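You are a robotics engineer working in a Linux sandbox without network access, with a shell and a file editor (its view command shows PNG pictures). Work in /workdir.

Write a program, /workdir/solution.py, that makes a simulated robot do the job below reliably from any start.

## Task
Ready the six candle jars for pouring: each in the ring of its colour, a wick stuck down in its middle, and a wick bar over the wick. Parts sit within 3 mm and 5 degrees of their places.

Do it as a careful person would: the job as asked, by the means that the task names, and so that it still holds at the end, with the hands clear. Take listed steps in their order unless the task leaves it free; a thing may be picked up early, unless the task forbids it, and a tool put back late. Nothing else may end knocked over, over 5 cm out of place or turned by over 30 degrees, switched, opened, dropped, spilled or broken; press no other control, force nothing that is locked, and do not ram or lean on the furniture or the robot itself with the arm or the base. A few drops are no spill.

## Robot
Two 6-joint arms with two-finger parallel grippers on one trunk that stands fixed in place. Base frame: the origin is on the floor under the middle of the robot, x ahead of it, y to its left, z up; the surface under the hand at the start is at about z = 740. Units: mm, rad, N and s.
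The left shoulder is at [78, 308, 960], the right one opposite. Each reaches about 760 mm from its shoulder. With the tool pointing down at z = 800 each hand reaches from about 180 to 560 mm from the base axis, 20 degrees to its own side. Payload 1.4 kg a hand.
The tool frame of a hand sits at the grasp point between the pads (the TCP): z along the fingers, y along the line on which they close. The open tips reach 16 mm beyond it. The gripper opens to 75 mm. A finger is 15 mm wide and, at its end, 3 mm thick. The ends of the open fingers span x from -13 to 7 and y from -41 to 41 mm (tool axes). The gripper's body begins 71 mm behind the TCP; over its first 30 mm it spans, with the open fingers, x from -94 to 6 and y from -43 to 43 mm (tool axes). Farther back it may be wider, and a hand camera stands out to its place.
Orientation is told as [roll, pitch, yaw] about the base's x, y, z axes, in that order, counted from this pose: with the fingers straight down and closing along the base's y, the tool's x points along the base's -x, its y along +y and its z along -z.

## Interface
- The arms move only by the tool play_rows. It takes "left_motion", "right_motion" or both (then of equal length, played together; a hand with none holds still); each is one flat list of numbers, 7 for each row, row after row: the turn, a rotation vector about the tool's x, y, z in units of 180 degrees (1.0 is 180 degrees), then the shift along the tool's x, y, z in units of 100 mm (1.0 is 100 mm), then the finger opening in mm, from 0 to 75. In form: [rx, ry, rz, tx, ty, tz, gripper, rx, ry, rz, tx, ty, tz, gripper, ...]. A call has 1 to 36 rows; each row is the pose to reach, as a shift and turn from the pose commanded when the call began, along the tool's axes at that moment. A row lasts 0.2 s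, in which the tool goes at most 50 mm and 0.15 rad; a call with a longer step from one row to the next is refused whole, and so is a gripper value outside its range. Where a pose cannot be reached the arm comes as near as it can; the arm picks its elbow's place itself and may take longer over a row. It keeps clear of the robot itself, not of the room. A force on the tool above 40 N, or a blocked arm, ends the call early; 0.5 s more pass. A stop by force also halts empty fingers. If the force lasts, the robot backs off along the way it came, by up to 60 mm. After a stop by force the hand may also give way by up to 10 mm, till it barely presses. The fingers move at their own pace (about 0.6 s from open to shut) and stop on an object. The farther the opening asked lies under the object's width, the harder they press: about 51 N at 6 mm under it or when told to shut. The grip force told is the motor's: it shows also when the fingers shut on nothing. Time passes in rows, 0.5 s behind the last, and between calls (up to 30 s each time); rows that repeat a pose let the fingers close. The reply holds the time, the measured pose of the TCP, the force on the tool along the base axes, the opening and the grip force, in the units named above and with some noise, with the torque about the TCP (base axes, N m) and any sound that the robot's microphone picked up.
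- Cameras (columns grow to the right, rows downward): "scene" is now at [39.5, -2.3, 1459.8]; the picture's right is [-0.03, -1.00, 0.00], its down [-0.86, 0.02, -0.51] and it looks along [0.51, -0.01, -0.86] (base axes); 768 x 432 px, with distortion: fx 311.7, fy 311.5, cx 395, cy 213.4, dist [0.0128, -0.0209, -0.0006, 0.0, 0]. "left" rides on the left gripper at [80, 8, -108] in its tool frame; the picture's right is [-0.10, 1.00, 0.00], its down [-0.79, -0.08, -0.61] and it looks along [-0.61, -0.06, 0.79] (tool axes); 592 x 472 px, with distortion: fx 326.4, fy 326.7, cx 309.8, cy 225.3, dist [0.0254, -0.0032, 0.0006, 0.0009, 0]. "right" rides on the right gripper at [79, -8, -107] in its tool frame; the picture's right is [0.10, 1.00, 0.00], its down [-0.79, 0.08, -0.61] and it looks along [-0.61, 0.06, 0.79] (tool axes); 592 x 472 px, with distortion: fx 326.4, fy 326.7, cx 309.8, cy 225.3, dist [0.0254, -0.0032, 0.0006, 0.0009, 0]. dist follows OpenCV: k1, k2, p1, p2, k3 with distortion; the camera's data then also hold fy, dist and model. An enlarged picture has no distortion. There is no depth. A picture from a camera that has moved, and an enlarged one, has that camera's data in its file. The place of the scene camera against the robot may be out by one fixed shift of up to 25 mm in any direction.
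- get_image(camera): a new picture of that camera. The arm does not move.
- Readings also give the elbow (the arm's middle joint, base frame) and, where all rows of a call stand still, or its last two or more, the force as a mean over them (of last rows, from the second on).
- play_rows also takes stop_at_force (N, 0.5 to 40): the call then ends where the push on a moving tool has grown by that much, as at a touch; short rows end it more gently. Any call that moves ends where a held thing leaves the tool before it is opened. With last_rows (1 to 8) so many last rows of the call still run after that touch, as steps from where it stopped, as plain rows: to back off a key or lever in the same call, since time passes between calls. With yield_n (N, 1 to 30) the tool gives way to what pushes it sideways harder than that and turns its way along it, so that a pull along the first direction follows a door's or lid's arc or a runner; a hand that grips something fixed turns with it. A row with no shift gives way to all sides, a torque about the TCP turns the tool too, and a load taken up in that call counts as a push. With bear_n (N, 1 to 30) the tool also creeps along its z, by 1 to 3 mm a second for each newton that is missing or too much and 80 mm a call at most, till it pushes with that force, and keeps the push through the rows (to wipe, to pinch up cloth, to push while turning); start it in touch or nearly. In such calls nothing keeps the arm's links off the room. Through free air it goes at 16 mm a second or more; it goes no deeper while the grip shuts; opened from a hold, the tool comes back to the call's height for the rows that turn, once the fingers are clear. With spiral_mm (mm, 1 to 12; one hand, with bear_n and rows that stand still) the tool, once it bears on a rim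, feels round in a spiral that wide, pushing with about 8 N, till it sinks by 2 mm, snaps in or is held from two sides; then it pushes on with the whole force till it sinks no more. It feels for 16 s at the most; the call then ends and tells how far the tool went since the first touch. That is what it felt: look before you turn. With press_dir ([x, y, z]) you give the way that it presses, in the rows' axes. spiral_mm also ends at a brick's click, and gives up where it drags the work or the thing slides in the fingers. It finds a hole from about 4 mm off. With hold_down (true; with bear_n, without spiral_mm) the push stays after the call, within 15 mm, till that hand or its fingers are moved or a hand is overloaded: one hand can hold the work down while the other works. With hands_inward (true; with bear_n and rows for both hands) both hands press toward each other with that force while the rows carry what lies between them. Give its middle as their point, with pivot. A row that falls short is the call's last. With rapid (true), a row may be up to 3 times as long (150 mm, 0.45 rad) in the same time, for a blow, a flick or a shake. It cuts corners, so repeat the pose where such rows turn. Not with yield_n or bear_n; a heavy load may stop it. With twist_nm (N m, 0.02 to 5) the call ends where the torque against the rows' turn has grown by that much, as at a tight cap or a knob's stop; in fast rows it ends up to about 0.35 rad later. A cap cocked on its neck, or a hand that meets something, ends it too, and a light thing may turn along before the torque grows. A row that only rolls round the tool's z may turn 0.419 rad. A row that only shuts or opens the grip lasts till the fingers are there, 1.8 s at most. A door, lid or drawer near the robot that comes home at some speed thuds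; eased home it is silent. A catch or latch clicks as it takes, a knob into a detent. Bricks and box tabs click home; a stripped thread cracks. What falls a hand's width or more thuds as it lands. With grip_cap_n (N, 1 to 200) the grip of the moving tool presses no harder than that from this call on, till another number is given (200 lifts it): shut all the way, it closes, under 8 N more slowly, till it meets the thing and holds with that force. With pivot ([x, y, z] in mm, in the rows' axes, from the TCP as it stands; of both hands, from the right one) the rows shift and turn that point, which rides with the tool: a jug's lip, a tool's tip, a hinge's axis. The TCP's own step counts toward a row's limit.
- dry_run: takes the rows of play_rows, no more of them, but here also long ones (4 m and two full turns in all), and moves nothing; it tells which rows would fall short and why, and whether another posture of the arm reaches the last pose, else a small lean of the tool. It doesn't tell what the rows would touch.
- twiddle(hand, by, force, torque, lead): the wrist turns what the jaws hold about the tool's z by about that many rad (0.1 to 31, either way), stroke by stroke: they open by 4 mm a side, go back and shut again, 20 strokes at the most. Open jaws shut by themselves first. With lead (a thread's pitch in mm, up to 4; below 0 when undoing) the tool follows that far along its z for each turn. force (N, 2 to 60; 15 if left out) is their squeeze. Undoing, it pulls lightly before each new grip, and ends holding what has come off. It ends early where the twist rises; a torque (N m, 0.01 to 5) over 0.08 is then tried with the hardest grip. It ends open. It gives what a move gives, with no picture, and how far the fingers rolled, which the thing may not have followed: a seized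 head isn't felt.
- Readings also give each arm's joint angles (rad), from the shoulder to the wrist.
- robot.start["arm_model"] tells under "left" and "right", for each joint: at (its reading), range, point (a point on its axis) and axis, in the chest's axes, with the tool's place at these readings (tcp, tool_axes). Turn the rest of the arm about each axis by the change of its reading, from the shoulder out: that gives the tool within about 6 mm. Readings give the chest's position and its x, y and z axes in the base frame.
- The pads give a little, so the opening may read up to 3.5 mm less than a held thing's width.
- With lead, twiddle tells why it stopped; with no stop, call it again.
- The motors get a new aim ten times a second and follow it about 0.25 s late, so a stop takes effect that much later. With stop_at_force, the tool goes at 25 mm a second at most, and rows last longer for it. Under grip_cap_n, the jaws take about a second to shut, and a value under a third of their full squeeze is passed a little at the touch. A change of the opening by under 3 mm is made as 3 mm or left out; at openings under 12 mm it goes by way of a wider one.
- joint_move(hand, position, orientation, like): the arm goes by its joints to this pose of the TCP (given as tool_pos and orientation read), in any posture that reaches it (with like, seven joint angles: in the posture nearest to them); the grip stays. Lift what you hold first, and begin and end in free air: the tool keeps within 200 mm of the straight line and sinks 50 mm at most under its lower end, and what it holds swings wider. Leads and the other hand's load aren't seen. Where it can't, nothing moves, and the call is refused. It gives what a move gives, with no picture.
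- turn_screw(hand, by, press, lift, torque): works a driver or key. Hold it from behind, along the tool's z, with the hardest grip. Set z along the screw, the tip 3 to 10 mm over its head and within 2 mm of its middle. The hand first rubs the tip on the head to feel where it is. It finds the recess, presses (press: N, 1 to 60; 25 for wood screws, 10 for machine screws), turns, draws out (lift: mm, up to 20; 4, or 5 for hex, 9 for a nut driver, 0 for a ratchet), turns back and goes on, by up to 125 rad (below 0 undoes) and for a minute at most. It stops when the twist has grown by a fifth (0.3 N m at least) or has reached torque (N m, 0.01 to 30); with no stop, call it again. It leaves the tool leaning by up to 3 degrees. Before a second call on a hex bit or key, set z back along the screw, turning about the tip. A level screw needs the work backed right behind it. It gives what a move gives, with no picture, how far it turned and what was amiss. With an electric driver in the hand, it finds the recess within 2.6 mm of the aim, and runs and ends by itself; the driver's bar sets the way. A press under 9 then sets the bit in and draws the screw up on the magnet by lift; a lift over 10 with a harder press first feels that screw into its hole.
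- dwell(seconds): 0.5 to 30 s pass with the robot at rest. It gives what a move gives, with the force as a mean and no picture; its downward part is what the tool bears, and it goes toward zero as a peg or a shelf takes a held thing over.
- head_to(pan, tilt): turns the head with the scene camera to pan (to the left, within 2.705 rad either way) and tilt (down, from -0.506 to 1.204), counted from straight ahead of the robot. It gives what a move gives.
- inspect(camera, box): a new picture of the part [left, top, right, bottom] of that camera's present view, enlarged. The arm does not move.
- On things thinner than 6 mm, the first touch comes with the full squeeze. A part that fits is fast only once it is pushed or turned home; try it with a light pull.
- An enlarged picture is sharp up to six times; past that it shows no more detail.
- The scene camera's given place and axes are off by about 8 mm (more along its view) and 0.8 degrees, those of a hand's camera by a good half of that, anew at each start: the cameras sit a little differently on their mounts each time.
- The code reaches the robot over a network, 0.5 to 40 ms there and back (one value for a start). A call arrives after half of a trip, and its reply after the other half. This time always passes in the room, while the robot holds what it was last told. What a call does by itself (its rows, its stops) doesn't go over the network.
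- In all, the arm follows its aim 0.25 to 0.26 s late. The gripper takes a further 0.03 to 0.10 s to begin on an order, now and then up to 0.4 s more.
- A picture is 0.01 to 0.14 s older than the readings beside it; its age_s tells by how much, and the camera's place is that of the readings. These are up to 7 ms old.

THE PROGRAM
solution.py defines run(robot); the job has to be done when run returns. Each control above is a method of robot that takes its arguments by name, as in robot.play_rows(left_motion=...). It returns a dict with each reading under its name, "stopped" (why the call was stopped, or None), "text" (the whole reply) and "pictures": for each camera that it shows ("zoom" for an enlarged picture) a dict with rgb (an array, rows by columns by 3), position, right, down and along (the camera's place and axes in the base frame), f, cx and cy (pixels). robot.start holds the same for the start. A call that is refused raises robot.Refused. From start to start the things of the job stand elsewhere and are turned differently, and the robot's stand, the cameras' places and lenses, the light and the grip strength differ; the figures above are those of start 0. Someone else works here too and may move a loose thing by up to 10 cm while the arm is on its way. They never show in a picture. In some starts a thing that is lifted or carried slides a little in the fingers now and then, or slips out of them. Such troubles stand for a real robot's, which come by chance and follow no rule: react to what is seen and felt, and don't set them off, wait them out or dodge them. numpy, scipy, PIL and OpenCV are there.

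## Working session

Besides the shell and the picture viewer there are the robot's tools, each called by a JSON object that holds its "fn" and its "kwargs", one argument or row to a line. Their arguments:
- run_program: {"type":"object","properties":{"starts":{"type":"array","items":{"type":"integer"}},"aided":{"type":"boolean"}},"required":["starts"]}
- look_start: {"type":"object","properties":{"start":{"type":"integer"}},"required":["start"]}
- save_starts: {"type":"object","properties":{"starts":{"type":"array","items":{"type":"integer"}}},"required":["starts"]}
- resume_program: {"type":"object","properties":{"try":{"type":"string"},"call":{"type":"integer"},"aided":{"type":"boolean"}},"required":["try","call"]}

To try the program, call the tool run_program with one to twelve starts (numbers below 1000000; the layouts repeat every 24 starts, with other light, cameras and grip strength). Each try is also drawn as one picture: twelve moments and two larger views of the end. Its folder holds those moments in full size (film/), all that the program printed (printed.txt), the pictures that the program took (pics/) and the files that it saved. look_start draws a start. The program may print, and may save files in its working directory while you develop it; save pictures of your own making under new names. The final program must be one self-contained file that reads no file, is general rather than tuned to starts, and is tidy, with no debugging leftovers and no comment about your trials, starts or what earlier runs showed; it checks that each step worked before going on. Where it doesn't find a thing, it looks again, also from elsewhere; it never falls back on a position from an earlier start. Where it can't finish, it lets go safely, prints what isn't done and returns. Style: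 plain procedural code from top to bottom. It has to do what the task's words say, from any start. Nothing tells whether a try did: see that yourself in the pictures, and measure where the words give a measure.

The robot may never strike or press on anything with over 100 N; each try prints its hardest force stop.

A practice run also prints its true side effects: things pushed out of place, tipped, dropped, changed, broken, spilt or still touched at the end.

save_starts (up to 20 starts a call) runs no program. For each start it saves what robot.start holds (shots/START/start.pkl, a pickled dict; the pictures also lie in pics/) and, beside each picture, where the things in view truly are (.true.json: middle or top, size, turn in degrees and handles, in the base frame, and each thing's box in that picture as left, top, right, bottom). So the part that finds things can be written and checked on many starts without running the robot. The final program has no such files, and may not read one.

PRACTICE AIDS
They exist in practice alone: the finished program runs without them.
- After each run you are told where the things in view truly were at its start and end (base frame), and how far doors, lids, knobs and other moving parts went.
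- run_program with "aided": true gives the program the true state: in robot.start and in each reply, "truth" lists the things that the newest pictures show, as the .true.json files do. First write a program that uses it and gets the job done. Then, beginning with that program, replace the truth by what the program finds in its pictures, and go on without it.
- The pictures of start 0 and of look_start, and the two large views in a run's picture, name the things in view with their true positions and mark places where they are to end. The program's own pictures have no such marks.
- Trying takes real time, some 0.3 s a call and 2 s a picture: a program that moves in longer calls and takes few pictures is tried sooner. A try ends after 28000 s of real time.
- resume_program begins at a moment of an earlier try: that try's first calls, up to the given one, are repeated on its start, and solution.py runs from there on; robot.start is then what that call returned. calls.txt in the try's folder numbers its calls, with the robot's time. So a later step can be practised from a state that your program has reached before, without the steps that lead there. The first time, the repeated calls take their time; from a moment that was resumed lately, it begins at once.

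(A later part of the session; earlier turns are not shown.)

```bash
cd /workdir && cat src/c_vision.py
```

```text
# ---------------------------------------------------------------- pictures and edge fitting

def make_view(picture):
    """A picture with its camera, and its edges as double-angle vectors of at most unit length."""
    axes = Rotation.from_matrix(np.array([picture[k] for k in ("right", "down", "along")], float).T).as_matrix()
    rgb = cv2.GaussianBlur(np.asarray(picture["rgb"], np.float32), (0, 0), 0.7)
    gx, gy = (cv2.Scharr(rgb, -1, dx, 1 - dx) / 32 for dx in (1, 0))
    edges = np.dstack([(gx * gx - gy * gy).sum(2), 2 * (gx * gy).sum(2)])
    power = np.hypot(edges[..., 0], edges[..., 1])
    noise = 6 * np.median(power) + 4
    edges /= (cv2.dilate(power, np.ones((3, 3))) + noise)[..., None]
    return SimpleNamespace(
        given=pose(picture["position"], axes), camera=pose(picture["position"], axes), rgb=rgb, edges=edges,
        noise=np.sqrt(noise), masked=np.zeros(power.shape, np.uint8), dist=picture.get("dist"),
        focal=np.array([picture["f"], picture.get("fy") or picture["f"]]), middle=np.array([picture["cx"], picture["cy"]]))


def project(view, points):
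    v = (points - view.camera[:3, 3]) @ view.camera[:3, :3]
    n = v[..., :2] / np.maximum(v[..., 2:], 5.0)
    if view.dist is not None:
        k1, k2, p1, p2 = view.dist[:4]
        x, y = np.clip(n[..., 0], -1.5, 1.5), np.clip(n[..., 1], -1.5, 1.5)
        r2 = x * x + y * y
        n = n * (1 + k1 * r2 + k2 * r2 * r2)[..., None] + np.stack(
            [2 * p1 * x * y + p2 * (r2 + 2 * x * x), p1 * (r2 + 2 * y * y) + 2 * p2 * x * y], -1)
    return n * view.focal + view.middle


def sample(image, pixels):
    """The image at an array of pixel positions; zero outside it."""
    grid = np.asarray(pixels, np.float32)
    values = cv2.remap(image, grid.reshape(-1, grid.shape[-2], 2), None, cv2.INTER_LINEAR)
    return values.reshape(grid.shape[:-1] + image.shape[2:])


def cover(view, pieces, margin=3):
    """Mask of the picture's pixels that these convex pieces cover."""
    mask = np.zeros(view.masked.shape, np.uint8)
    for corners in pieces:
        if ((corners - view.camera[:3, 3]) @ view.camera[:3, 2]).min() > 10:
            hull = cv2.convexHull(np.clip(project(view, corners), -4000, 4000).astype(np.int32))
            cv2.fillConvexPoly(mask, hull, 1)
    return cv2.dilate(mask, np.ones((2 * margin + 1,) * 2, np.uint8))


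def visible_outline(view, kind, T, hidden):
    """The outline in the shape's own axes, without what is off the picture or hidden."""
    points, tangents = outline(kind, apply(inv(T), view.camera[:3, 3]))
    if len(points) == 0:
        return points, tangents
    free = cv2.copyMakeBorder(1 - hidden[4:-4, 4:-4], 4, 4, 4, 4, cv2.BORDER_CONSTANT).astype(np.float32)
    seen = sample(free, project(view, apply(T, points))) > 0.5
    return points[seen], tangents[seen]


def image_outline(view, points, tangents):
    """Pixels and unit normals of an outline."""
    pixels = project(view, points)
    along = unit(project(view, points + 0.3 * tangents) - pixels)
    return pixels, along[..., ::-1] * [1, -1]


def shift_rates(view, points, normals, T, spread):
    """How many pixels each edge point moves across its edge for each column of spread."""
    pixels = project(view, points)
    moves = spread[:3].T[:, None] + np.cross(spread[3:].T[:, None], points - T[:3, 3])
    return (((project(view, points + 1e-3 * moves) - pixels) * normals).sum(-1) * 1e3).T


def search(view, kind, T, spread, hidden):
    """Coarse to fine, the w for which the outline at nudged(T, spread @ w) lies best on edges."""
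    rng, size = np.random.default_rng(0), spread.shape[1]
    local, local_tangents = visible_outline(view, kind, T, np.zeros_like(hidden))
    if len(local) < 12:
        return np.zeros(size)
    keep = rng.permutation(len(local))[:140]
    arms, tangents = local[keep] @ T[:3, :3].T, local_tangents[keep] @ T[:3, :3].T
    rates = shift_rates(view, arms + T[:3, 3], image_outline(view, arms + T[:3, 3], tangents)[1], T, spread)
    metric = rates.T @ rates / len(rates)
    reach = np.sqrt(np.clip(np.linalg.eigvalsh(metric), 0, None))
    blur = 1.0
    while np.prod(np.maximum(1, 2.5 * reach / blur)) > 1500:
        blur *= 1.3
    edges = view.edges * (1 - hidden[..., None])
    w = np.vstack([np.zeros(size), rng.uniform(-2.2, 2.2, (1500, size))])
    while True:
        steps = w @ spread.T
        turns = Rotation.from_rotvec(steps[:, 3:]).as_matrix().transpose(0, 2, 1)
        pixels, n = image_outline(view, arms @ turns + (T[:3, 3] + steps[:, :3])[:, None], tangents @ turns)
        found = sample(cv2.GaussianBlur(edges, (0, 0), blur) * max(1.0, blur / 1.2), pixels)
        score = (found[..., 0] * (n[..., 0] ** 2 - n[..., 1] ** 2) + found[..., 1] * 2 * n[..., 0] * n[..., 1]).mean(1)
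        w = w[np.argsort(0.004 * (w * w).sum(1) - score)[:25]]
        if blur < 0.8:
            return w[0]
        jitter = np.linalg.cholesky(np.linalg.inv(4 * np.eye(size) + metric / blur ** 2))
        w = np.vstack([w, np.repeat(w, 24, axis=0) + rng.normal(0, 0.8, (600, size)) @ jitter.T])
        blur *= 0.65


def edge_offsets(view, pixels, normals, reach):
    """How far along each normal the nearest clear edge lies, in pixels; NaN where there is none."""
    s = np.arange(-reach - 1, reach + 1.01, 0.25)
    line = pixels[:, None] + normals[:, None] * s[:, None]
    colours = sample(view.rgb, line)
    slope = np.linalg.norm(colours[:, 4:] - colours[:, :-4], axis=2)
    s, found = s[2:-2], sample(view.edges, line)[:, 2:-2]
    double = np.c_[normals[:, 0] ** 2 - normals[:, 1] ** 2, 2 * normals[:, 0] * normals[:, 1]]
    aligned = (found * double[:, None]).sum(2) > 0.3
    peak = aligned[:, 2:-2] & (slope[:, 2:-2] >= np.max([slope[:, k:k + len(s) - 4] for k in range(5)], axis=0))
    merit = np.where(peak, np.sqrt(slope[:, 2:-2]) / (1 + (s[2:-2] / reach) ** 2), 0)
    best, rows = merit.argmax(1) + 2, np.arange(len(pixels))
    weight = np.clip(slope - 0.7 * slope[rows, best][:, None], 0, None) * (np.abs(s - s[best][:, None]) < 1.1) + 1e-9
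    return np.where(merit.max(1) > 0, (weight * s).sum(1) / weight.sum(1), np.nan)


def fit(view, kind, T, spread, hidden=None):
    """Fits a shape to the picture's edges, near T.

    The columns of spread are the steps by which it may be off. The result has the pose, the number
    of edge points in view, the share of them that lie on an edge, and the fit's information matrix.
    """
    hidden = view.masked if hidden is None else view.masked | hidden
    w = search(view, kind, T, spread, hidden)
    near = np.clip(0.65 * view.focal[0] / np.linalg.norm((T - view.camera)[:3, 3]), 1.0, 1.6)
    for reach in (3.0, 2.0, 1.5, 1.5, 1.5):
        at = nudged(T, spread @ w)
        local, tangents = visible_outline(view, kind, at, hidden)
        if len(local) < 12:
            return SimpleNamespace(pose=T, count=0, support=0.0, information=np.zeros((6, 6)))
        points = apply(at, local)
        pixels, normals = image_outline(view, points, tangents @ at[:3, :3].T)
        offsets = np.nan_to_num(edge_offsets(view, pixels, normals, reach), nan=99.0)
        weight = (offsets < 9) / (1 + (offsets / (0.4 * reach)) ** 2)
        rates = shift_rates(view, points, normals, at, np.eye(6))
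        information = rates.T @ (rates * weight[:, None])
        pull = spread.T @ rates.T @ (weight * offsets) - w
        w = w + np.linalg.solve(spread.T @ information @ spread + np.eye(len(w)), pull)
    return SimpleNamespace(pose=nudged(T, spread @ w), count=len(local), support=np.mean(np.abs(offsets) < near),
                           information=information)


def leeway(shift, turn=0.0, axes=np.eye(3)):
    """A spread for fit: how far a pose may be off along and about three axes."""
    sizes = np.r_[np.broadcast_to(shift, 3), np.broadcast_to(turn, 3)]
    return (np.kron(np.eye(2), axes) * sizes)[:, sizes > 0]


def scan(view, kind, turns, places):
    """How well a shape's outline lies on the picture's edges, for each of many turns (down) and places (across)."""
    edges, scores = cv2.GaussianBlur(view.edges, (0, 0), 1.2), np.zeros((len(turns), len(places)))
    size = 0.3 * (view.camera[2, 3] - TABLE)
    tiles = np.floor(places[:, 0] / size) * 1000 + np.floor(places[:, 1] / size)
    for tile in np.unique(tiles):
        part = places[tiles == tile]
        for k, R in enumerate(turns):
            T = pose(part.mean(0), R)
            local, tangents = outline(kind, apply(inv(T), view.camera[:3, 3]))
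            skip = max(1, len(local) // 50)
            arms = local[::skip] @ R.T
            n = image_outline(view, arms + T[:3, 3], tangents[::skip] @ R.T)[1]
            double = np.c_[n[:, 0] ** 2 - n[:, 1] ** 2, 2 * n[:, 0] * n[:, 1]].ravel() / len(n)
            found = sample(edges, project(view, part[:, None] + arms))
            scores[k, tiles == tile] = found.reshape(len(part), -1) @ double
    return scores


def grid(low, high, spacing, z):
    x, y = np.meshgrid(np.arange(low[0], high[0], spacing), np.arange(low[1], high[1], spacing))
    return np.c_[x.ravel(), y.ravel(), np.full(x.size, z)]
```

```bash
cd /workdir && cat src/d_arm.py
```

```text
# ---------------------------------------------------------------- the arms
# An arm's calibration holds, in this order: shift and turn of its base, five joint offsets,
# four joints' sag for each N m, shift and turn of its camera.

USUAL_CALIBRATION = np.r_[np.zeros(4), -0.8 * DEG, np.zeros(6), 0.4e-3, 1.0e-3, 6e-3, 23e-3, np.zeros(6)]
CALIBRATION_SCATTER = np.r_[25, 25, 8, 0.5 * DEG, 0.7 * DEG, [1.2 * DEG] * 3, [3 * DEG] * 3,
                            0.4e-3, 0.7e-3, 4e-3, 10e-3, 4, 4, 8, [0.35 * DEG] * 3]
YAW_PLAY = 0.15 * DEG
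FRICTION = np.array([4, 14, 9, 6, 7, 6]) * 1e-3  # how far a sliding joint trails its command
JITTER = np.array([3, 4, 5, 3.5, 2.3, 2.5]) * 1e-3  # how far from its mark a joint comes to rest
USUAL_BIAS = np.array([0, 1, -4, 1, 0, 0]) * 1e-3  # command less reading at which a joint bears no friction
STIFFNESS = np.array([80, 80, 80, 10, 10, 10.0])  # N m / rad
OPEN = 75.0


class Trouble(Exception):
    """A step did not work out; the scene has to be looked at anew."""


def make_arm(robot, hand):
    arm = SimpleNamespace(robot=robot, hand=hand, calibration=USUAL_CALIBRATION.copy(), sightings=[], slack=0.0,
                          q=None, command=None, grip=OPEN, bias=None, hold=None)
    take_readings(arm, robot.start)
    return arm


def take_readings(arm, reply):
    """The joint angles are told coarsely; the finely told place of the tool sharpens them."""
    a, side = reply[arm.hand + "_joint angles"], SIDE[arm.hand]
    q = np.array([-side * a[0], a[1], a[3] - np.pi / 2, a[4] - np.pi / 2, side * (a[5] - np.pi / 2), side * a[6]])
    T, origins, axes = chain(arm.hand, q)
    q += np.linalg.pinv(np.cross(axes, T[:3, 3] - origins).T) @ (reply[arm.hand + "_tool_pos"] - T[:3, 3])
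    if arm.q is not None:
        arm.slack = np.clip(arm.slack + q[0] - arm.q[0], -YAW_PLAY, YAW_PLAY)
    arm.q, arm.width, arm.force = q, reply[arm.hand + "_width"], np.array(reply[arm.hand + "_wrist_force"])


def joint_errors(hand, q, calibration, slack):
    return np.r_[-slack, calibration[6:11]] + np.r_[0, calibration[11:15], 0] * gravity_torque(hand, q)


def base_error(hand, calibration):
    return nudged(pose(shoulder(hand)), calibration[:6]) @ pose(-shoulder(hand))


def true_pose(hand, q, calibration, slack):
    return base_error(hand, calibration) @ forward(hand, q + joint_errors(hand, q, calibration, slack))


def tool_pose(arm, q=None):
    """Where the tool truly is at these readings, or now."""
    return true_pose(arm.hand, arm.q if q is None else q, arm.calibration, arm.slack)


def joints_for(arm, T):
    """The readings at which the tool truly is at T."""
    q = inverse(arm.hand, inv(base_error(arm.hand, arm.calibration)) @ T)
    return q - joint_errors(arm.hand, q, arm.calibration, arm.slack) if q[2] > STRAIGHT else np.r_[q[:2], -np.pi, q[3:]]


def synchronise(arm):
    """Rows count from the last command; this makes that command known by going to where the arm is."""
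    arm.command, arm.bias = np.clip(arm.q, Q_MIN + [0, 0, 0.1, 0, 0, 0], Q_MAX), USUAL_BIAS.copy()
    T = forward(arm.hand, arm.command)
    angles = Rotation.from_matrix(T[:3, :3] @ DOWN).as_euler("xyz")
    try:
        take_readings(arm, arm.robot.joint_move(hand=arm.hand, position=T[:3, 3].tolist(), orientation=angles.tolist()))
    except arm.robot.Refused as refusal:
        print("The %s arm stays as it is: %s" % (arm.hand, refusal))


def play(arm, commands):
    """Plays joint commands, one for each row."""
    commands = np.clip(commands, Q_MIN - 0.02, Q_MAX + 0.02)
    for first in range(0, len(commands), 36):
        start, part, rows = inv(forward(arm.hand, arm.command)), commands[first:first + 36], []
        for q in part:
            T = start @ forward(arm.hand, q)
            rows += [*(rotvec(T[:3, :3]) / np.pi), *(T[:3, 3] / 100), arm.grip]
        try:
            reply = arm.robot.play_rows(**{arm.hand + "_motion": [float(v) for v in rows]})
        except arm.robot.Refused as refusal:
            raise Trouble("a move was refused: %s" % refusal)
        arm.command = part[-1]
        take_readings(arm, reply)
        LOG.append(("play", arm.hand, reply["time_s"], arm.command.copy(), arm.q.copy(), arm.force, arm.width, reply["stopped"], {k:v for k,v in reply.items() if k in ("text","truth")}))  # DEV
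        if reply["stopped"]:
            synchronise(arm)
            raise Trouble(reply["stopped"])


def eased(hand, path, pace):
    """Rows along a joint path that start and end softly; pace is the share of the top speed."""
    path = np.array(path)
    fine = np.vstack([np.linspace(a, b, 6, endpoint=False) for a, b in zip(path, path[1:])] + [path[-1:]])
    poses = [forward(hand, q) for q in fine]
    steps = np.array([step_to(a, b) for a, b in zip(poses, poses[1:])])
    cost = np.maximum(np.linalg.norm(steps[:, :3], axis=1) / 46, np.linalg.norm(steps[:, 3:], axis=1) / 0.138)
    along = np.r_[0, np.cumsum(cost + 1e-9)]
    count = int(np.ceil(along[-1] / pace + min(2, 3 * along[-1])))
    speed = np.minimum(1, np.minimum(np.arange(count) + 1, count - np.arange(count)) / 3)
    marks = np.cumsum(speed) / speed.sum() * along[-1]
    return list(np.array([np.interp(marks, along, fine[:, j]) for j in range(6)]).T)


def follow(arm, legs, pace=1.0, free=True):
    """Moves along joint paths. Moving joints are led by their friction, the others are left at ease."""
    rows, command, last, way = [], arm.command, arm.q, np.zeros(6)
    for leg in legs:
        path = [command]
        for q in leg:
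            moves = np.abs(q - last) > 1.5e-3
            way, last = np.where(moves, np.sign(q - last), way), np.where(moves, q, last)
            command = q + arm.bias + way * FRICTION
            path.append(command)
        rows += eased(arm.hand, path, pace)
    play(arm, rows)
    if free:
        arm.bias += np.abs(way) * np.clip(0.35 * (last - arm.q), -4e-3, 4e-3)


def straight(arm, A, B):
    """Joint path along the straight line between two tool poses."""
    step = step_to(A, B)
    count = int(max(np.linalg.norm(step[:3]) / 15, np.linalg.norm(step[3:]) / 0.15)) + 1
    return [joints_for(arm, nudged(A, step * (k + 1) / count)) for k in range(count)]


def set_grip(arm, width):
    arm.grip = float(width)
    play(arm, [arm.command] * 2)


def point_rates(arm, point):
    """How a point that rides with the tool moves for each joint's turn, one column a joint."""
    T, origins, axes = chain(arm.hand, arm.q + joint_errors(arm.hand, arm.q, arm.calibration, arm.slack))
    return base_error(arm.hand, arm.calibration)[:3, :3] @ np.cross(axes, apply(T, point) - origins).T


def trim(arm, point, goal, gauge, joints=(1, 3, 4), tries=8, free=True):
    """Moves as few joints as need be till each entry of gauge @ (goal - point) is within 1.

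    The joints stick and slip, so each try ends a little off by chance; the first good one is kept.
    """
    for attempt in range(tries + 1):
        error = gauge @ (goal - apply(tool_pose(arm), point))
        if np.abs(error).max() < 1 + 0.06 * attempt or attempt == tries:
            return np.abs(error).max()
        options = []
        for subset in range(1, 2 ** len(joints)):
            used = [j for k, j in enumerate(joints) if subset >> k & 1]
            rates = gauge @ point_rates(arm, point)[:, used]
            change = np.linalg.solve(rates.T @ rates + 200 * np.eye(len(used)), rates.T @ error)
            miss = np.sum((rates @ change - error) ** 2) + np.sum((rates * JITTER[used]) ** 2) / 2
            options.append((miss + 200 * change @ change, used, change))
        _, used, change = min(options, key=lambda option: option[0])
        q = arm.q.copy()
        q[used] += np.sign(change) * np.clip(np.abs(change), 3e-3, 0.08)
        follow(arm, [[q]], 0.4, free)


def aim(arm, point, goal, tolerance, free=True):
    """Sets the wrist so that the point will meet its goal when the arm sinks by its shoulder alone."""
    arc = point_rates(arm, point)[:, 1]
    return trim(arm, point, goal, np.c_[np.eye(2), -arc[:2] / arc[2]] / tolerance, (3, 4), free=free)


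def sink(arm, point, z, free=False):
    """Lowers a point to a height by the shoulder alone, the steadiest way that the arm can move."""
    q = arm.q.copy()
    q[1] += (z - apply(tool_pose(arm), point)[2]) / point_rates(arm, point)[2, 1]
    if q[1] > arm.q[1] + 2e-3:
        follow(arm, [[q]], 0.2, free)


def glide(arm, point, goal, free=False):
    """A short straight move of a point, by shoulder and wrist."""
    q, joints = arm.q.copy(), [1, 3, 4]
    q[joints] += np.linalg.solve(point_rates(arm, point)[:, joints], goal - apply(tool_pose(arm), point))
    follow(arm, [[q]], 0.2, free)


def parked(arm):
    """The posture in which an arm is clear of the table and out of the scene camera's view."""
    return np.array([0.25 * SIDE[arm.hand], -0.38, 0.0, -0.15, 0, 0])


def camera_pose(arm, sighting, calibration):
    mount = sighting.mount @ nudged(pose(), calibration[15:])
    return true_pose(arm.hand, sighting.q, calibration, sighting.slack) @ mount


def look(arm):
    """A view from the hand's camera, taken once the arm has settled, with the hand itself masked."""
    take_readings(arm, arm.robot.dwell(seconds=0.5))
    reply = arm.robot.get_image(camera=arm.hand)
    picture = reply["pictures"][arm.hand]
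    view = make_view(picture)
    view.sighting = SimpleNamespace(q=arm.q, slack=arm.slack, mount=inv(forward(arm.hand, arm.q)) @ view.given)
    view.camera, view.tool = camera_pose(arm, view.sighting, arm.calibration), tool_pose(arm)
    view.masked = cover(view, [apply(view.tool, piece) for piece in hand_pieces(arm.hand, arm.width)[:3]])
    log_view(view, ("look", arm.hand, pack(picture), vars(view.sighting).copy(), view.camera, view.tool, arm.width, reply.get('truth')))  # DEV
    return view


def calibrate(arm, board):
    """Fits the arm's calibration to all its sightings of the board."""
    def residuals(x):
        calibration = USUAL_CALIBRATION + x * CALIBRATION_SCATTER
        seen = [s.weight @ step_to(board, camera_pose(arm, s, calibration) @ s.board) for s in arm.sightings]
        return np.concatenate(seen + [x])

    result = least_squares(residuals, (arm.calibration - USUAL_CALIBRATION) / CALIBRATION_SCATTER, max_nfev=6)
    arm.calibration = USUAL_CALIBRATION + result.x * CALIBRATION_SCATTER
    return result.fun[:6 * len(arm.sightings)].reshape(-1, 6)


def swivel(view, T, shift, turn):
    """The leeway of a thing in a view whose camera may be shifted and turned."""
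    spread = leeway(shift, turn)
    spread[:3, 3:] = np.cross(spread[3:, 3:].T, T[:3, 3] - view.camera[:3, 3]).T
    return spread


def board_viewpoints(arm, board, count):
    """Joint angles, as unlike each other as can be, from which the hand's camera sees the board."""
    rng, found = np.random.default_rng(1), []
    for _ in range(1200):
        target = apply(board, rng.uniform(-1, 1, 3) * [25, 60, 0])
        yaw = heading(target - shoulder(arm.hand)) + rng.uniform(-85, 85) * DEG
        R = tool_axes(yaw, rng.uniform(0, 45) * DEG, rng.uniform(-12, 12) * DEG)
        T = pose(target - R @ ([80, 0, -107] + rng.uniform(220, 340) * unit(np.array([-0.3, 0, 1]))), R)
        q = joints_for(arm, T)
        if within_limits(q, 0.12) and 900 < T[2, 3] and T[0, 3] < 600:
            found.append(q)
    found = np.array(found)
    scaled = (found - found.mean(0)) / found.std(0)
    chosen = [np.argmin((scaled ** 2).sum(1))]
    while len(chosen) < count:
        chosen.append(np.argmax(np.linalg.norm(scaled[:, None] - scaled[chosen], axis=2).min(1)))
    return sorted(found[chosen], key=lambda q: q[5])


def calibrate_arm(arm, board):
    for q in board_viewpoints(arm, board, 10):
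        follow(arm, [[q]])
        view = look(arm)
        seen = fit(view, "board", board, swivel(view, board, 8.0, (3 if len(arm.sightings) < 2 else 1.5) * DEG))
        if seen.count > 130 and seen.support > 0.75:
            scatter = np.linalg.inv(seen.information) + np.diag([0.3] * 3 + [0.05 * DEG] * 3) ** 2
            view.sighting.board = inv(view.camera) @ seen.pose
            view.sighting.weight = np.linalg.inv(np.linalg.cholesky(scatter))
            arm.sightings.append(view.sighting)
            calibrate(arm, board)
    follow(arm, [[parked(arm)]])
```

```bash
cd /workdir && cat src/e_scene.py
```

```text
# ---------------------------------------------------------------- finding things on the table

KINDS = ("jar", "wick", "bar")
HEIGHT = {"jar": JAR_HEIGHT, "wick": WICK_HEIGHT, "bar": BAR_HEIGHT}
SEAT_HEIGHT = {"jar": -POCKET_DEPTH, "wick": JAR_FLOOR - POCKET_DEPTH, "bar": JAR_HEIGHT - POCKET_DEPTH - BOSS_HEIGHT}
LEAST_SUPPORT = {"jar": 0.5, "wick": 0.6, "bar": 0.6}
LEAST_APART = {"jar": 50.0, "wick": 15.0, "bar": 15.0}
SEAT_LEEWAY = {"jar": ((2, 2, 2), (0.5, 0.5, 0)), "wick": ((2, 2, 0), (0, 0, 0)), "bar": ((2, 2, 1), (1, 1, 5))}
STRAY_LEEWAY = {"jar": ((4, 4, 3), (4, 4, 0)), "wick": ((7, 7, 0), (0, 0, 0)), "bar": ((6, 6, 3), (4, 4, 15))}
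SHIFT_ALLOWED, TURN_ALLOWED = 3.0, 5 * DEG
SEATED_SUPPORT = 0.45
MOST_LOOKS = 3
TALL = 1100.0


def seat(scene, kind, ring):
    """The pose in which a part is to end; a bar lies along the board's long side."""
    return scene.board @ pose(RINGS[ring] + SEAT_HEIGHT[kind] * EZ, rz(np.pi / 2))


def make_thing(kind, T, ring=None, merit=0.0):
    """A part: the ring that it is at, whether it sits well there (None: in doubt), and the rings that it suits."""
    return SimpleNamespace(kind=kind, pose=T, ring=ring, good=None, rings=range(len(RINGS)), looks=0, merit=merit)


def middle(thing):
    return apply(thing.pose, [0, 0, HEIGHT[thing.kind] / 2])


def floors(scene):
    """What parts can rest on, besides the table."""
    return [column(scene.board, BOARD_TOP, BOARD_HALF)] + [column(T, CARD_TOP, CARD_HALF) for T in scene.cards]


def grounded(scene, places):
    """These places, set down on what lies under them."""
    tops = np.where(plan_distances(floors(scene), places) == 0, np.array(floors(scene))[:, -1:], TABLE)
    return np.c_[places[:, :2], tops.max(0)]


def scene_view(scene, picture):
    view = make_view(picture)
    view.camera = view.given @ scene.camera_error
    log_view(view, ("scene", pack(picture), view.camera))  # DEV
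    return view


def zoom_on(scene, points):
    """An enlarged view from the scene camera that takes in these points."""
    full = np.array(scene.overview.masked.shape[::-1])
    pixels = project(scene.overview, points)
    size = full * np.clip(np.max(np.ptp(pixels, axis=0) / full), 1 / 6, 0.9)
    low = np.clip((pixels.min(0) + pixels.max(0) - size) / 2, 0, full - size - 1)
    box = [int(v) for v in (*low, *(low + size))]
    return scene_view(scene, scene.robot.inspect(camera="scene", box=box)["pictures"]["zoom"])


def tint(scene, colours):
    """Colours without their brightness and the camera's cast: red against green, and yellow against blue."""
    r, g, b = np.moveaxis(np.log(colours + 4) - np.log(scene.grey), -1, 0)
    return np.stack([(r - g) / 1.4, (r + g - 2 * b) / 2.4], -1)


def colours_at(view, points):
    return sample(view.rgb, project(view, points))


def tint_at(scene, view, points):
    return np.median(tint(scene, colours_at(view, points)), axis=0)


def find_board(scene):
    """Finds the board, which fixes the world, and the scene camera's true place against it."""
    for pan in (0.0, 0.25, -0.25):
        scene.robot.head_to(pan=pan, tilt=0.98)
        scene.camera_error = pose()
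        view = scene.overview = scene_view(scene, scene.robot.get_image(camera="scene")["pictures"]["scene"])
        places, turns = grid((350, -400), (700, 400), 4.0, BOARD_TOP), [rz(yaw * DEG) for yaw in (-6, 0, 6)]
        rough = best_matches(view, "board", places, turns, 1)[0]
        rough = fit(view, "board", rough, leeway((4, 4, 10), (0, 0, 4 * DEG))).pose
        scene.board = shifted(rough, (BOARD_TOP - rough[2, 3]) * EZ)
        close = zoom_on(scene, apply(rough, block(BOARD_HALF + 10, 0, 0)))
        seen = fit(close, "board", rough, swivel(close, rough, 5.0, 0.7 * DEG))
        if seen.support > 0.7:
            scene.camera_error = inv(close.given) @ scene.board @ inv(seen.pose) @ close.given
            view.camera, close.camera = view.given @ scene.camera_error, close.given @ scene.camera_error
            table = apply(scene.board, grid((-280, -400), (200, 400), 10.0, TABLE - BOARD_TOP))
            scene.grey = np.median(colours_at(view, table), axis=0)
            band = circle((RING_OUTER + POCKET_RADIUS) / 2, 0, 24)
            scene.ring_tints = np.array([tint_at(scene, close, apply(scene.board, band + ring)) for ring in RINGS])
            return
    raise Trouble("the board was not found")


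def find_poster(scene):
    """The poster, as an obstacle: the foot of the large light patch behind the board."""
    low = scene.board[:2, 3] + [BOARD_HALF[0] + 20, -450]
    places = grid(low, low + [280, 900], 2.0, TABLE)
    light = colours_at(scene.overview, places.reshape(-1, len(np.unique(places[:, 0])), 3)).min(2)
    mask = cv2.morphologyEx(np.uint8(light > np.percentile(light, [25, 95]).mean()), cv2.MORPH_CLOSE, np.ones((3, 3)))
    cv2.drawContours(mask, cv2.findContours(mask, cv2.RETR_EXTERNAL, cv2.CHAIN_APPROX_SIMPLE)[0], -1, 1, -1)
    mask = cv2.morphologyEx(mask, cv2.MORPH_OPEN, cv2.getStructuringElement(cv2.MORPH_ELLIPSE, (15, 15)))
    patches = cv2.findContours(mask, cv2.RETR_EXTERNAL, cv2.CHAIN_APPROX_SIMPLE)[0]
    if not patches:
        return []
    corners = low + 2.0 * cv2.convexHull(max(patches, key=cv2.contourArea))[:, 0] - scene.overview.camera[:2, 3]
    sides = np.roll(corners, 1, axis=0) - corners
    front = sides[np.argmax(np.abs(sides[:, 1]) * (corners[:, 0] < corners[:, 0].min() + 60))]
    axes = pose(scene.overview.camera[:3, 3], rz(wrap(heading(front) - np.pi / 2, np.pi)))
    x, y = (corners @ axes[:2, :2]).T
    y *= x.min() / x
    return [column(axes @ pose([x.min() + 100, (y.min() + y.max()) / 2, 0]), TALL, (100, np.ptp(y) / 2 + 10))]


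def find_card(scene, views):
    """The card on which the wicks stand: where it last was, else anywhere."""
    guesses = scene.cards
    for afresh in (False, True):
        if afresh:
            places = grid((200, -650), (700, 650), 5.0, CARD_TOP)
            shade = tint(scene, colours_at(scene.overview, places))
            places = places[(shade[:, 1] - shade[:, 0] > 0.06) & (plan_distances(floors(scene)[:1], places)[0] > 50)]
            guesses = best_matches(scene.overview, "card", places, [rz(yaw * DEG) for yaw in range(0, 180, 4)], 2)
        for seen in (fit(view, "card", T, leeway((3, 3, 0), (0, 0, 2 * DEG))) for T in guesses for view in views):
            if seen.support * seen.count > 110:
                return [seen.pose]
    return []


def best_matches(view, kind, places, turns, count):
    """The poses, apart from each other, at which a view looks most like this shape."""
    if len(places) == 0:
        return []
    scores = scan(view, kind, turns, places)
    best, found = scores.max(0), []
    for _ in range(count):
        k = best.argmax()
        found.append(pose(places[k], turns[scores[:, k].argmax()]))
        best[np.linalg.norm(places - places[k], axis=1) < 20] = -1
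    return found


def candidates(scene, view, kind):
    """Where upright things of this kind may stand."""
    places = grounded(scene, grid((150, -760), (820, 760), 3.0, 0.0))
    mark = {"jar": [JAR_BORE, 0, JAR_HEIGHT], "wick": [0, 0, 10], "bar": [0, 0, BAR_HEIGHT]}[kind]
    busy = cv2.GaussianBlur(np.hypot(view.edges[..., 0], view.edges[..., 1]), (0, 0), 3)
    busy *= 1 - covering(view, scene.things)
    places = places[np.concatenate([sample(busy, project(view, part + mark)) for part in np.array_split(places, 8)]) > 0.22]
    if scene.poster:
        places = places[plan_distances(scene.poster, places)[0] > 0]
    return best_matches(view, kind, places, [rz(yaw * DEG) for yaw in range(0, 180, 10 if kind == "bar" else 180)], 10)


def covering(view, things):
    return cover(view, [apply(thing.pose, piece) for thing in things for piece in PIECES[thing.kind]], 2)


def in_front(view, things, T):
    """Mask of those things that are nearer to the camera than T, seen from above."""
    def distance(place):
        return np.linalg.norm((place - view.camera)[:2, 3])
    return covering(view, [thing for thing in things if distance(thing.pose) < distance(T) - 15])


def stands_out(view, T, hidden):
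    """Whether a wick at T shows as a line that differs alike from what is on either side of it."""
    points, tangents = straight_edge(10 * EZ, WICK_HEIGHT * EZ)
    points = apply(T, points)
    across = 2.4 * WICK_RADIUS * unit(np.cross(T[:3, 2], T[:3, 3] - view.camera[:3, 3]))
    left, centre, right = (colours_at(view, points + side * across) for side in (-1, 0, 1))
    shown = sample(hidden, project(view, points)) == 0
    return shown.any() and np.mean(((centre - left) * (centre - right)).sum(1)[shown] > view.noise ** 2) > 0.5


def misses_at(scene, T):
    """How often a hand has found nothing at this place."""
    return sum(np.linalg.norm((T - other)[:3, 3]) < 8 for other in scene.misses)


def recognise(scene, view, kind, T, spread, hidden):
    """The thing of this kind that the view shows near T, or None."""
    seen = fit(view, kind, T, spread, hidden)
    thing = make_thing(kind, seen.pose, merit=seen.support ** 2 * np.sqrt(seen.count) / (1 + misses_at(scene, seen.pose)))
    thing.support = seen.support  # DEV
    if seen.count < 20 or seen.support < LEAST_SUPPORT[kind]:
        return None
    if kind == "jar":
        shade = tint_at(scene, view, apply(seen.pose, circle((JAR_RADIUS + JAR_BORE) / 2, JAR_HEIGHT, 32)))
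        hues = unit(scene.ring_tints)
        thing.rings = np.flatnonzero(hues @ hues[np.argmax(hues @ shade)] > 0.9)
        return thing if np.linalg.norm(shade) > 0.06 else None
    if kind == "bar":
        shade = tint_at(scene, view, apply(seen.pose, [[x, 0, BAR_HEIGHT] for x in (-30, -20, 20, 30)]))
        return thing if shade[1] - shade[0] > 0.04 and shade[0] > -0.1 else None
    return thing if stands_out(view, seen.pose, hidden | view.masked) else None


def jar_wall(view, T):
    """Mask of what a jar hides of its inside."""
    mouth = cover(view, [apply(T, circle(JAR_BORE - 2, JAR_HEIGHT, 24))], 0)
    return cover(view, [apply(T, PIECES["jar"][0])], 0) & (1 - mouth)


def pocket_edge(view, T):
    """Mask of where the board hides the foot of a seated jar."""
    mouth = cover(view, [apply(T, circle(POCKET_RADIUS, POCKET_DEPTH, 24))], 0)
    return cover(view, [apply(T, circle(POCKET_RADIUS, 0, 24))], 2) & (1 - mouth)


def of_kind(scene, kind):
    return [thing for thing in scene.things if thing.kind == kind]


def seated(scene, kind, ring):
    return next((thing for thing in of_kind(scene, kind) if thing.ring == ring), None)


def stack(scene, ring):
    """The parts that are at a ring, from the lowest up."""
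    return list(filter(None, (seated(scene, kind, ring) for kind in KINDS)))


def see_seated(scene, view, kind, ring, T, leeways=SEAT_LEEWAY):
    """The pose, near T, in which a view shows a part at its ring, or None."""
    shape, bar = kind, seated(scene, "bar", ring)
    hidden = in_front(view, scene.things, T)
    if kind == "jar":
        hidden |= covering(view, [bar] if bar else []) | pocket_edge(view, T)
    elif kind == "wick" and bar:
        shape = "wick end"
    elif kind == "wick":
        hidden |= jar_wall(view, shifted(T, -JAR_FLOOR * EZ))
    shift, turn = leeways[kind]
    seen = fit(view, shape, T, leeway(shift, np.array(turn) * DEG), hidden)
    note("seat", view, shape, T, seen.pose, seen.support, seen.count, ring)  # DEV
    return seen.pose if seen.support >= (SEATED_SUPPORT if leeways is SEAT_LEEWAY else LEAST_SUPPORT[kind]) else None


def see_goal(scene, view, kind, ring):
    """The seat for a part as this view shows it, which takes out the camera's error; None if it is not seen."""
    T = seat(scene, kind, ring)
    if kind == "jar":
        hidden = covering(view, [thing for thing in scene.things if thing.ring is not None])
        seen = fit(view, "board", scene.board, swivel(view, scene.board, 0.8, 0.2 * DEG), hidden)
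        note("board", view, "board", scene.board, seen.pose, seen.support, seen.count)  # DEV
        return pose((seen.pose @ inv(scene.board) @ T)[:3, 3], T[:3, :3]) if seen.support > 0.6 else T
    jar = seat(scene, "jar", ring)
    seen = see_seated(scene, view, "jar", ring, shifted(jar, 2 * goal_shift(scene, kind, ring)))
    if seen is None:
        return None
    return shifted(T, apply(seen, JAR_HEIGHT * EZ) - apply(jar, JAR_HEIGHT * EZ) - goal_shift(scene, kind, ring))


def goal_shift(scene, kind, ring):
    """Wick and bar go halfway between the middle of the ring and that of the jar, which has a little play in it."""
    if kind == "jar":
        return np.zeros(3)
    return (seated(scene, "jar", ring).pose - seat(scene, "jar", ring))[:3, 3] * [0.5, 0.5, 0]


def measure(scene, view, kind, ring, leeways=SEAT_LEEWAY):
    """A seated part's pose by this view and its misfit, as a share of what the job allows; None if it is not seen."""
    goal = see_goal(scene, view, kind, ring)
    seen = None if goal is None else see_seated(scene, view, kind, ring, goal, leeways)
    if seen is None:
        return None
    shift = (seen - goal)[:3, 3]
    turn = wrap(heading(seen[:3, 0]) - heading(goal[:3, 0]), np.pi) if kind == "bar" else 0.0
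    note("measure", view, kind, ring, None, shift + goal_shift(scene, kind, ring), turn / DEG, lean(seen) / DEG)  # DEV
    return SimpleNamespace(
        pose=pose(seat(scene, kind, ring)[:3, 3] + goal_shift(scene, kind, ring) + shift, seen[:3, :3]),
        misfit=max(np.linalg.norm(shift * [1, 1, 0.6]) / SHIFT_ALLOWED, np.hypot(lean(seen), turn) / TURN_ALLOWED))


def review_seats(scene, view):
    """Puts in doubt those seated parts that the view does not show well in their places."""
    for ring in range(len(RINGS)):
        for thing in stack(scene, ring):
            seen = measure(scene, view, thing.kind, ring)
            if thing.good and thing.looks < MOST_LOOKS and (seen is None or seen.misfit > 0.8):
                thing.good = None


def add_best(scene, kind, found):
    """Adds the most convincing of these finds, each only once, up to six of the kind."""
    for thing in sorted(filter(None, found), key=lambda thing: -thing.merit):
        gaps = [np.linalg.norm(middle(thing) - middle(other)) for other in of_kind(scene, kind)]
        if is_short(scene, kind) and min(gaps, default=np.inf) > LEAST_APART[kind]:
            scene.things.append(thing)


def in_view(view, kind, T):
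    pixels = project(view, apply(T, np.vstack(PIECES[kind])))
    return bool(np.all(pixels > 3) and np.all(pixels < np.array(view.masked.shape[::-1]) - 3))


def is_short(scene, kind):
    return len(of_kind(scene, kind)) < len(RINGS)


def add_loose(scene, view_poses, kind):
    """Adds the upright things of a kind that these views show near these poses."""
    spread = leeway((2.5, 2.5, 0), (0, 0, 4 * DEG * (kind == "bar")))
    add_best(scene, kind, [recognise(scene, view, kind, T, spread, in_front(view, scene.things, T))
                           for view, poses in view_poses for T in poses if in_view(view, kind, T)])


def add_fallen_in(scene, view, kind):
    """Adds the wicks or bars that have come down in or on a seated jar."""
    for ring in range(len(RINGS)):
        if is_short(scene, kind) and kind != "jar" and len(stack(scene, ring)) == KINDS.index(kind):
            seen = measure(scene, view, kind, ring, STRAY_LEEWAY)
            if seen and not misses_at(scene, seen.pose):
                scene.things.append(make_thing(kind, seen.pose, ring))


def zoom_on_table(scene, x, y, half):
    return zoom_on(scene, block(half, TABLE, TABLE + JAR_HEIGHT) + [x, scene.board[1, 3] + y, 0])


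def survey(scene):
    """Looks the table over with the scene camera: first where things last were, then everywhere."""
    earlier = [thing for thing in scene.things if thing.ring is None and not misses_at(scene, thing.pose)]
    scene.things = [thing for thing in scene.things if thing.ring is not None]
    close = zoom_on(scene, apply(scene.board, block(BOARD_HALF, 0, 85)))
    review_seats(scene, close)
    views = [zoom_on_table(scene, 510, y, (300, 290)) for y in (250, -230)]
    scene.cards = find_card(scene, views)
    for kind in KINDS:
        add_loose(scene, [(view, [thing.pose for thing in earlier if thing.kind == kind]) for view in views], kind)
        add_fallen_in(scene, close, kind)
        if is_short(scene, kind):
            add_loose(scene, [(view, candidates(scene, view, kind)) for view in views], kind)
```

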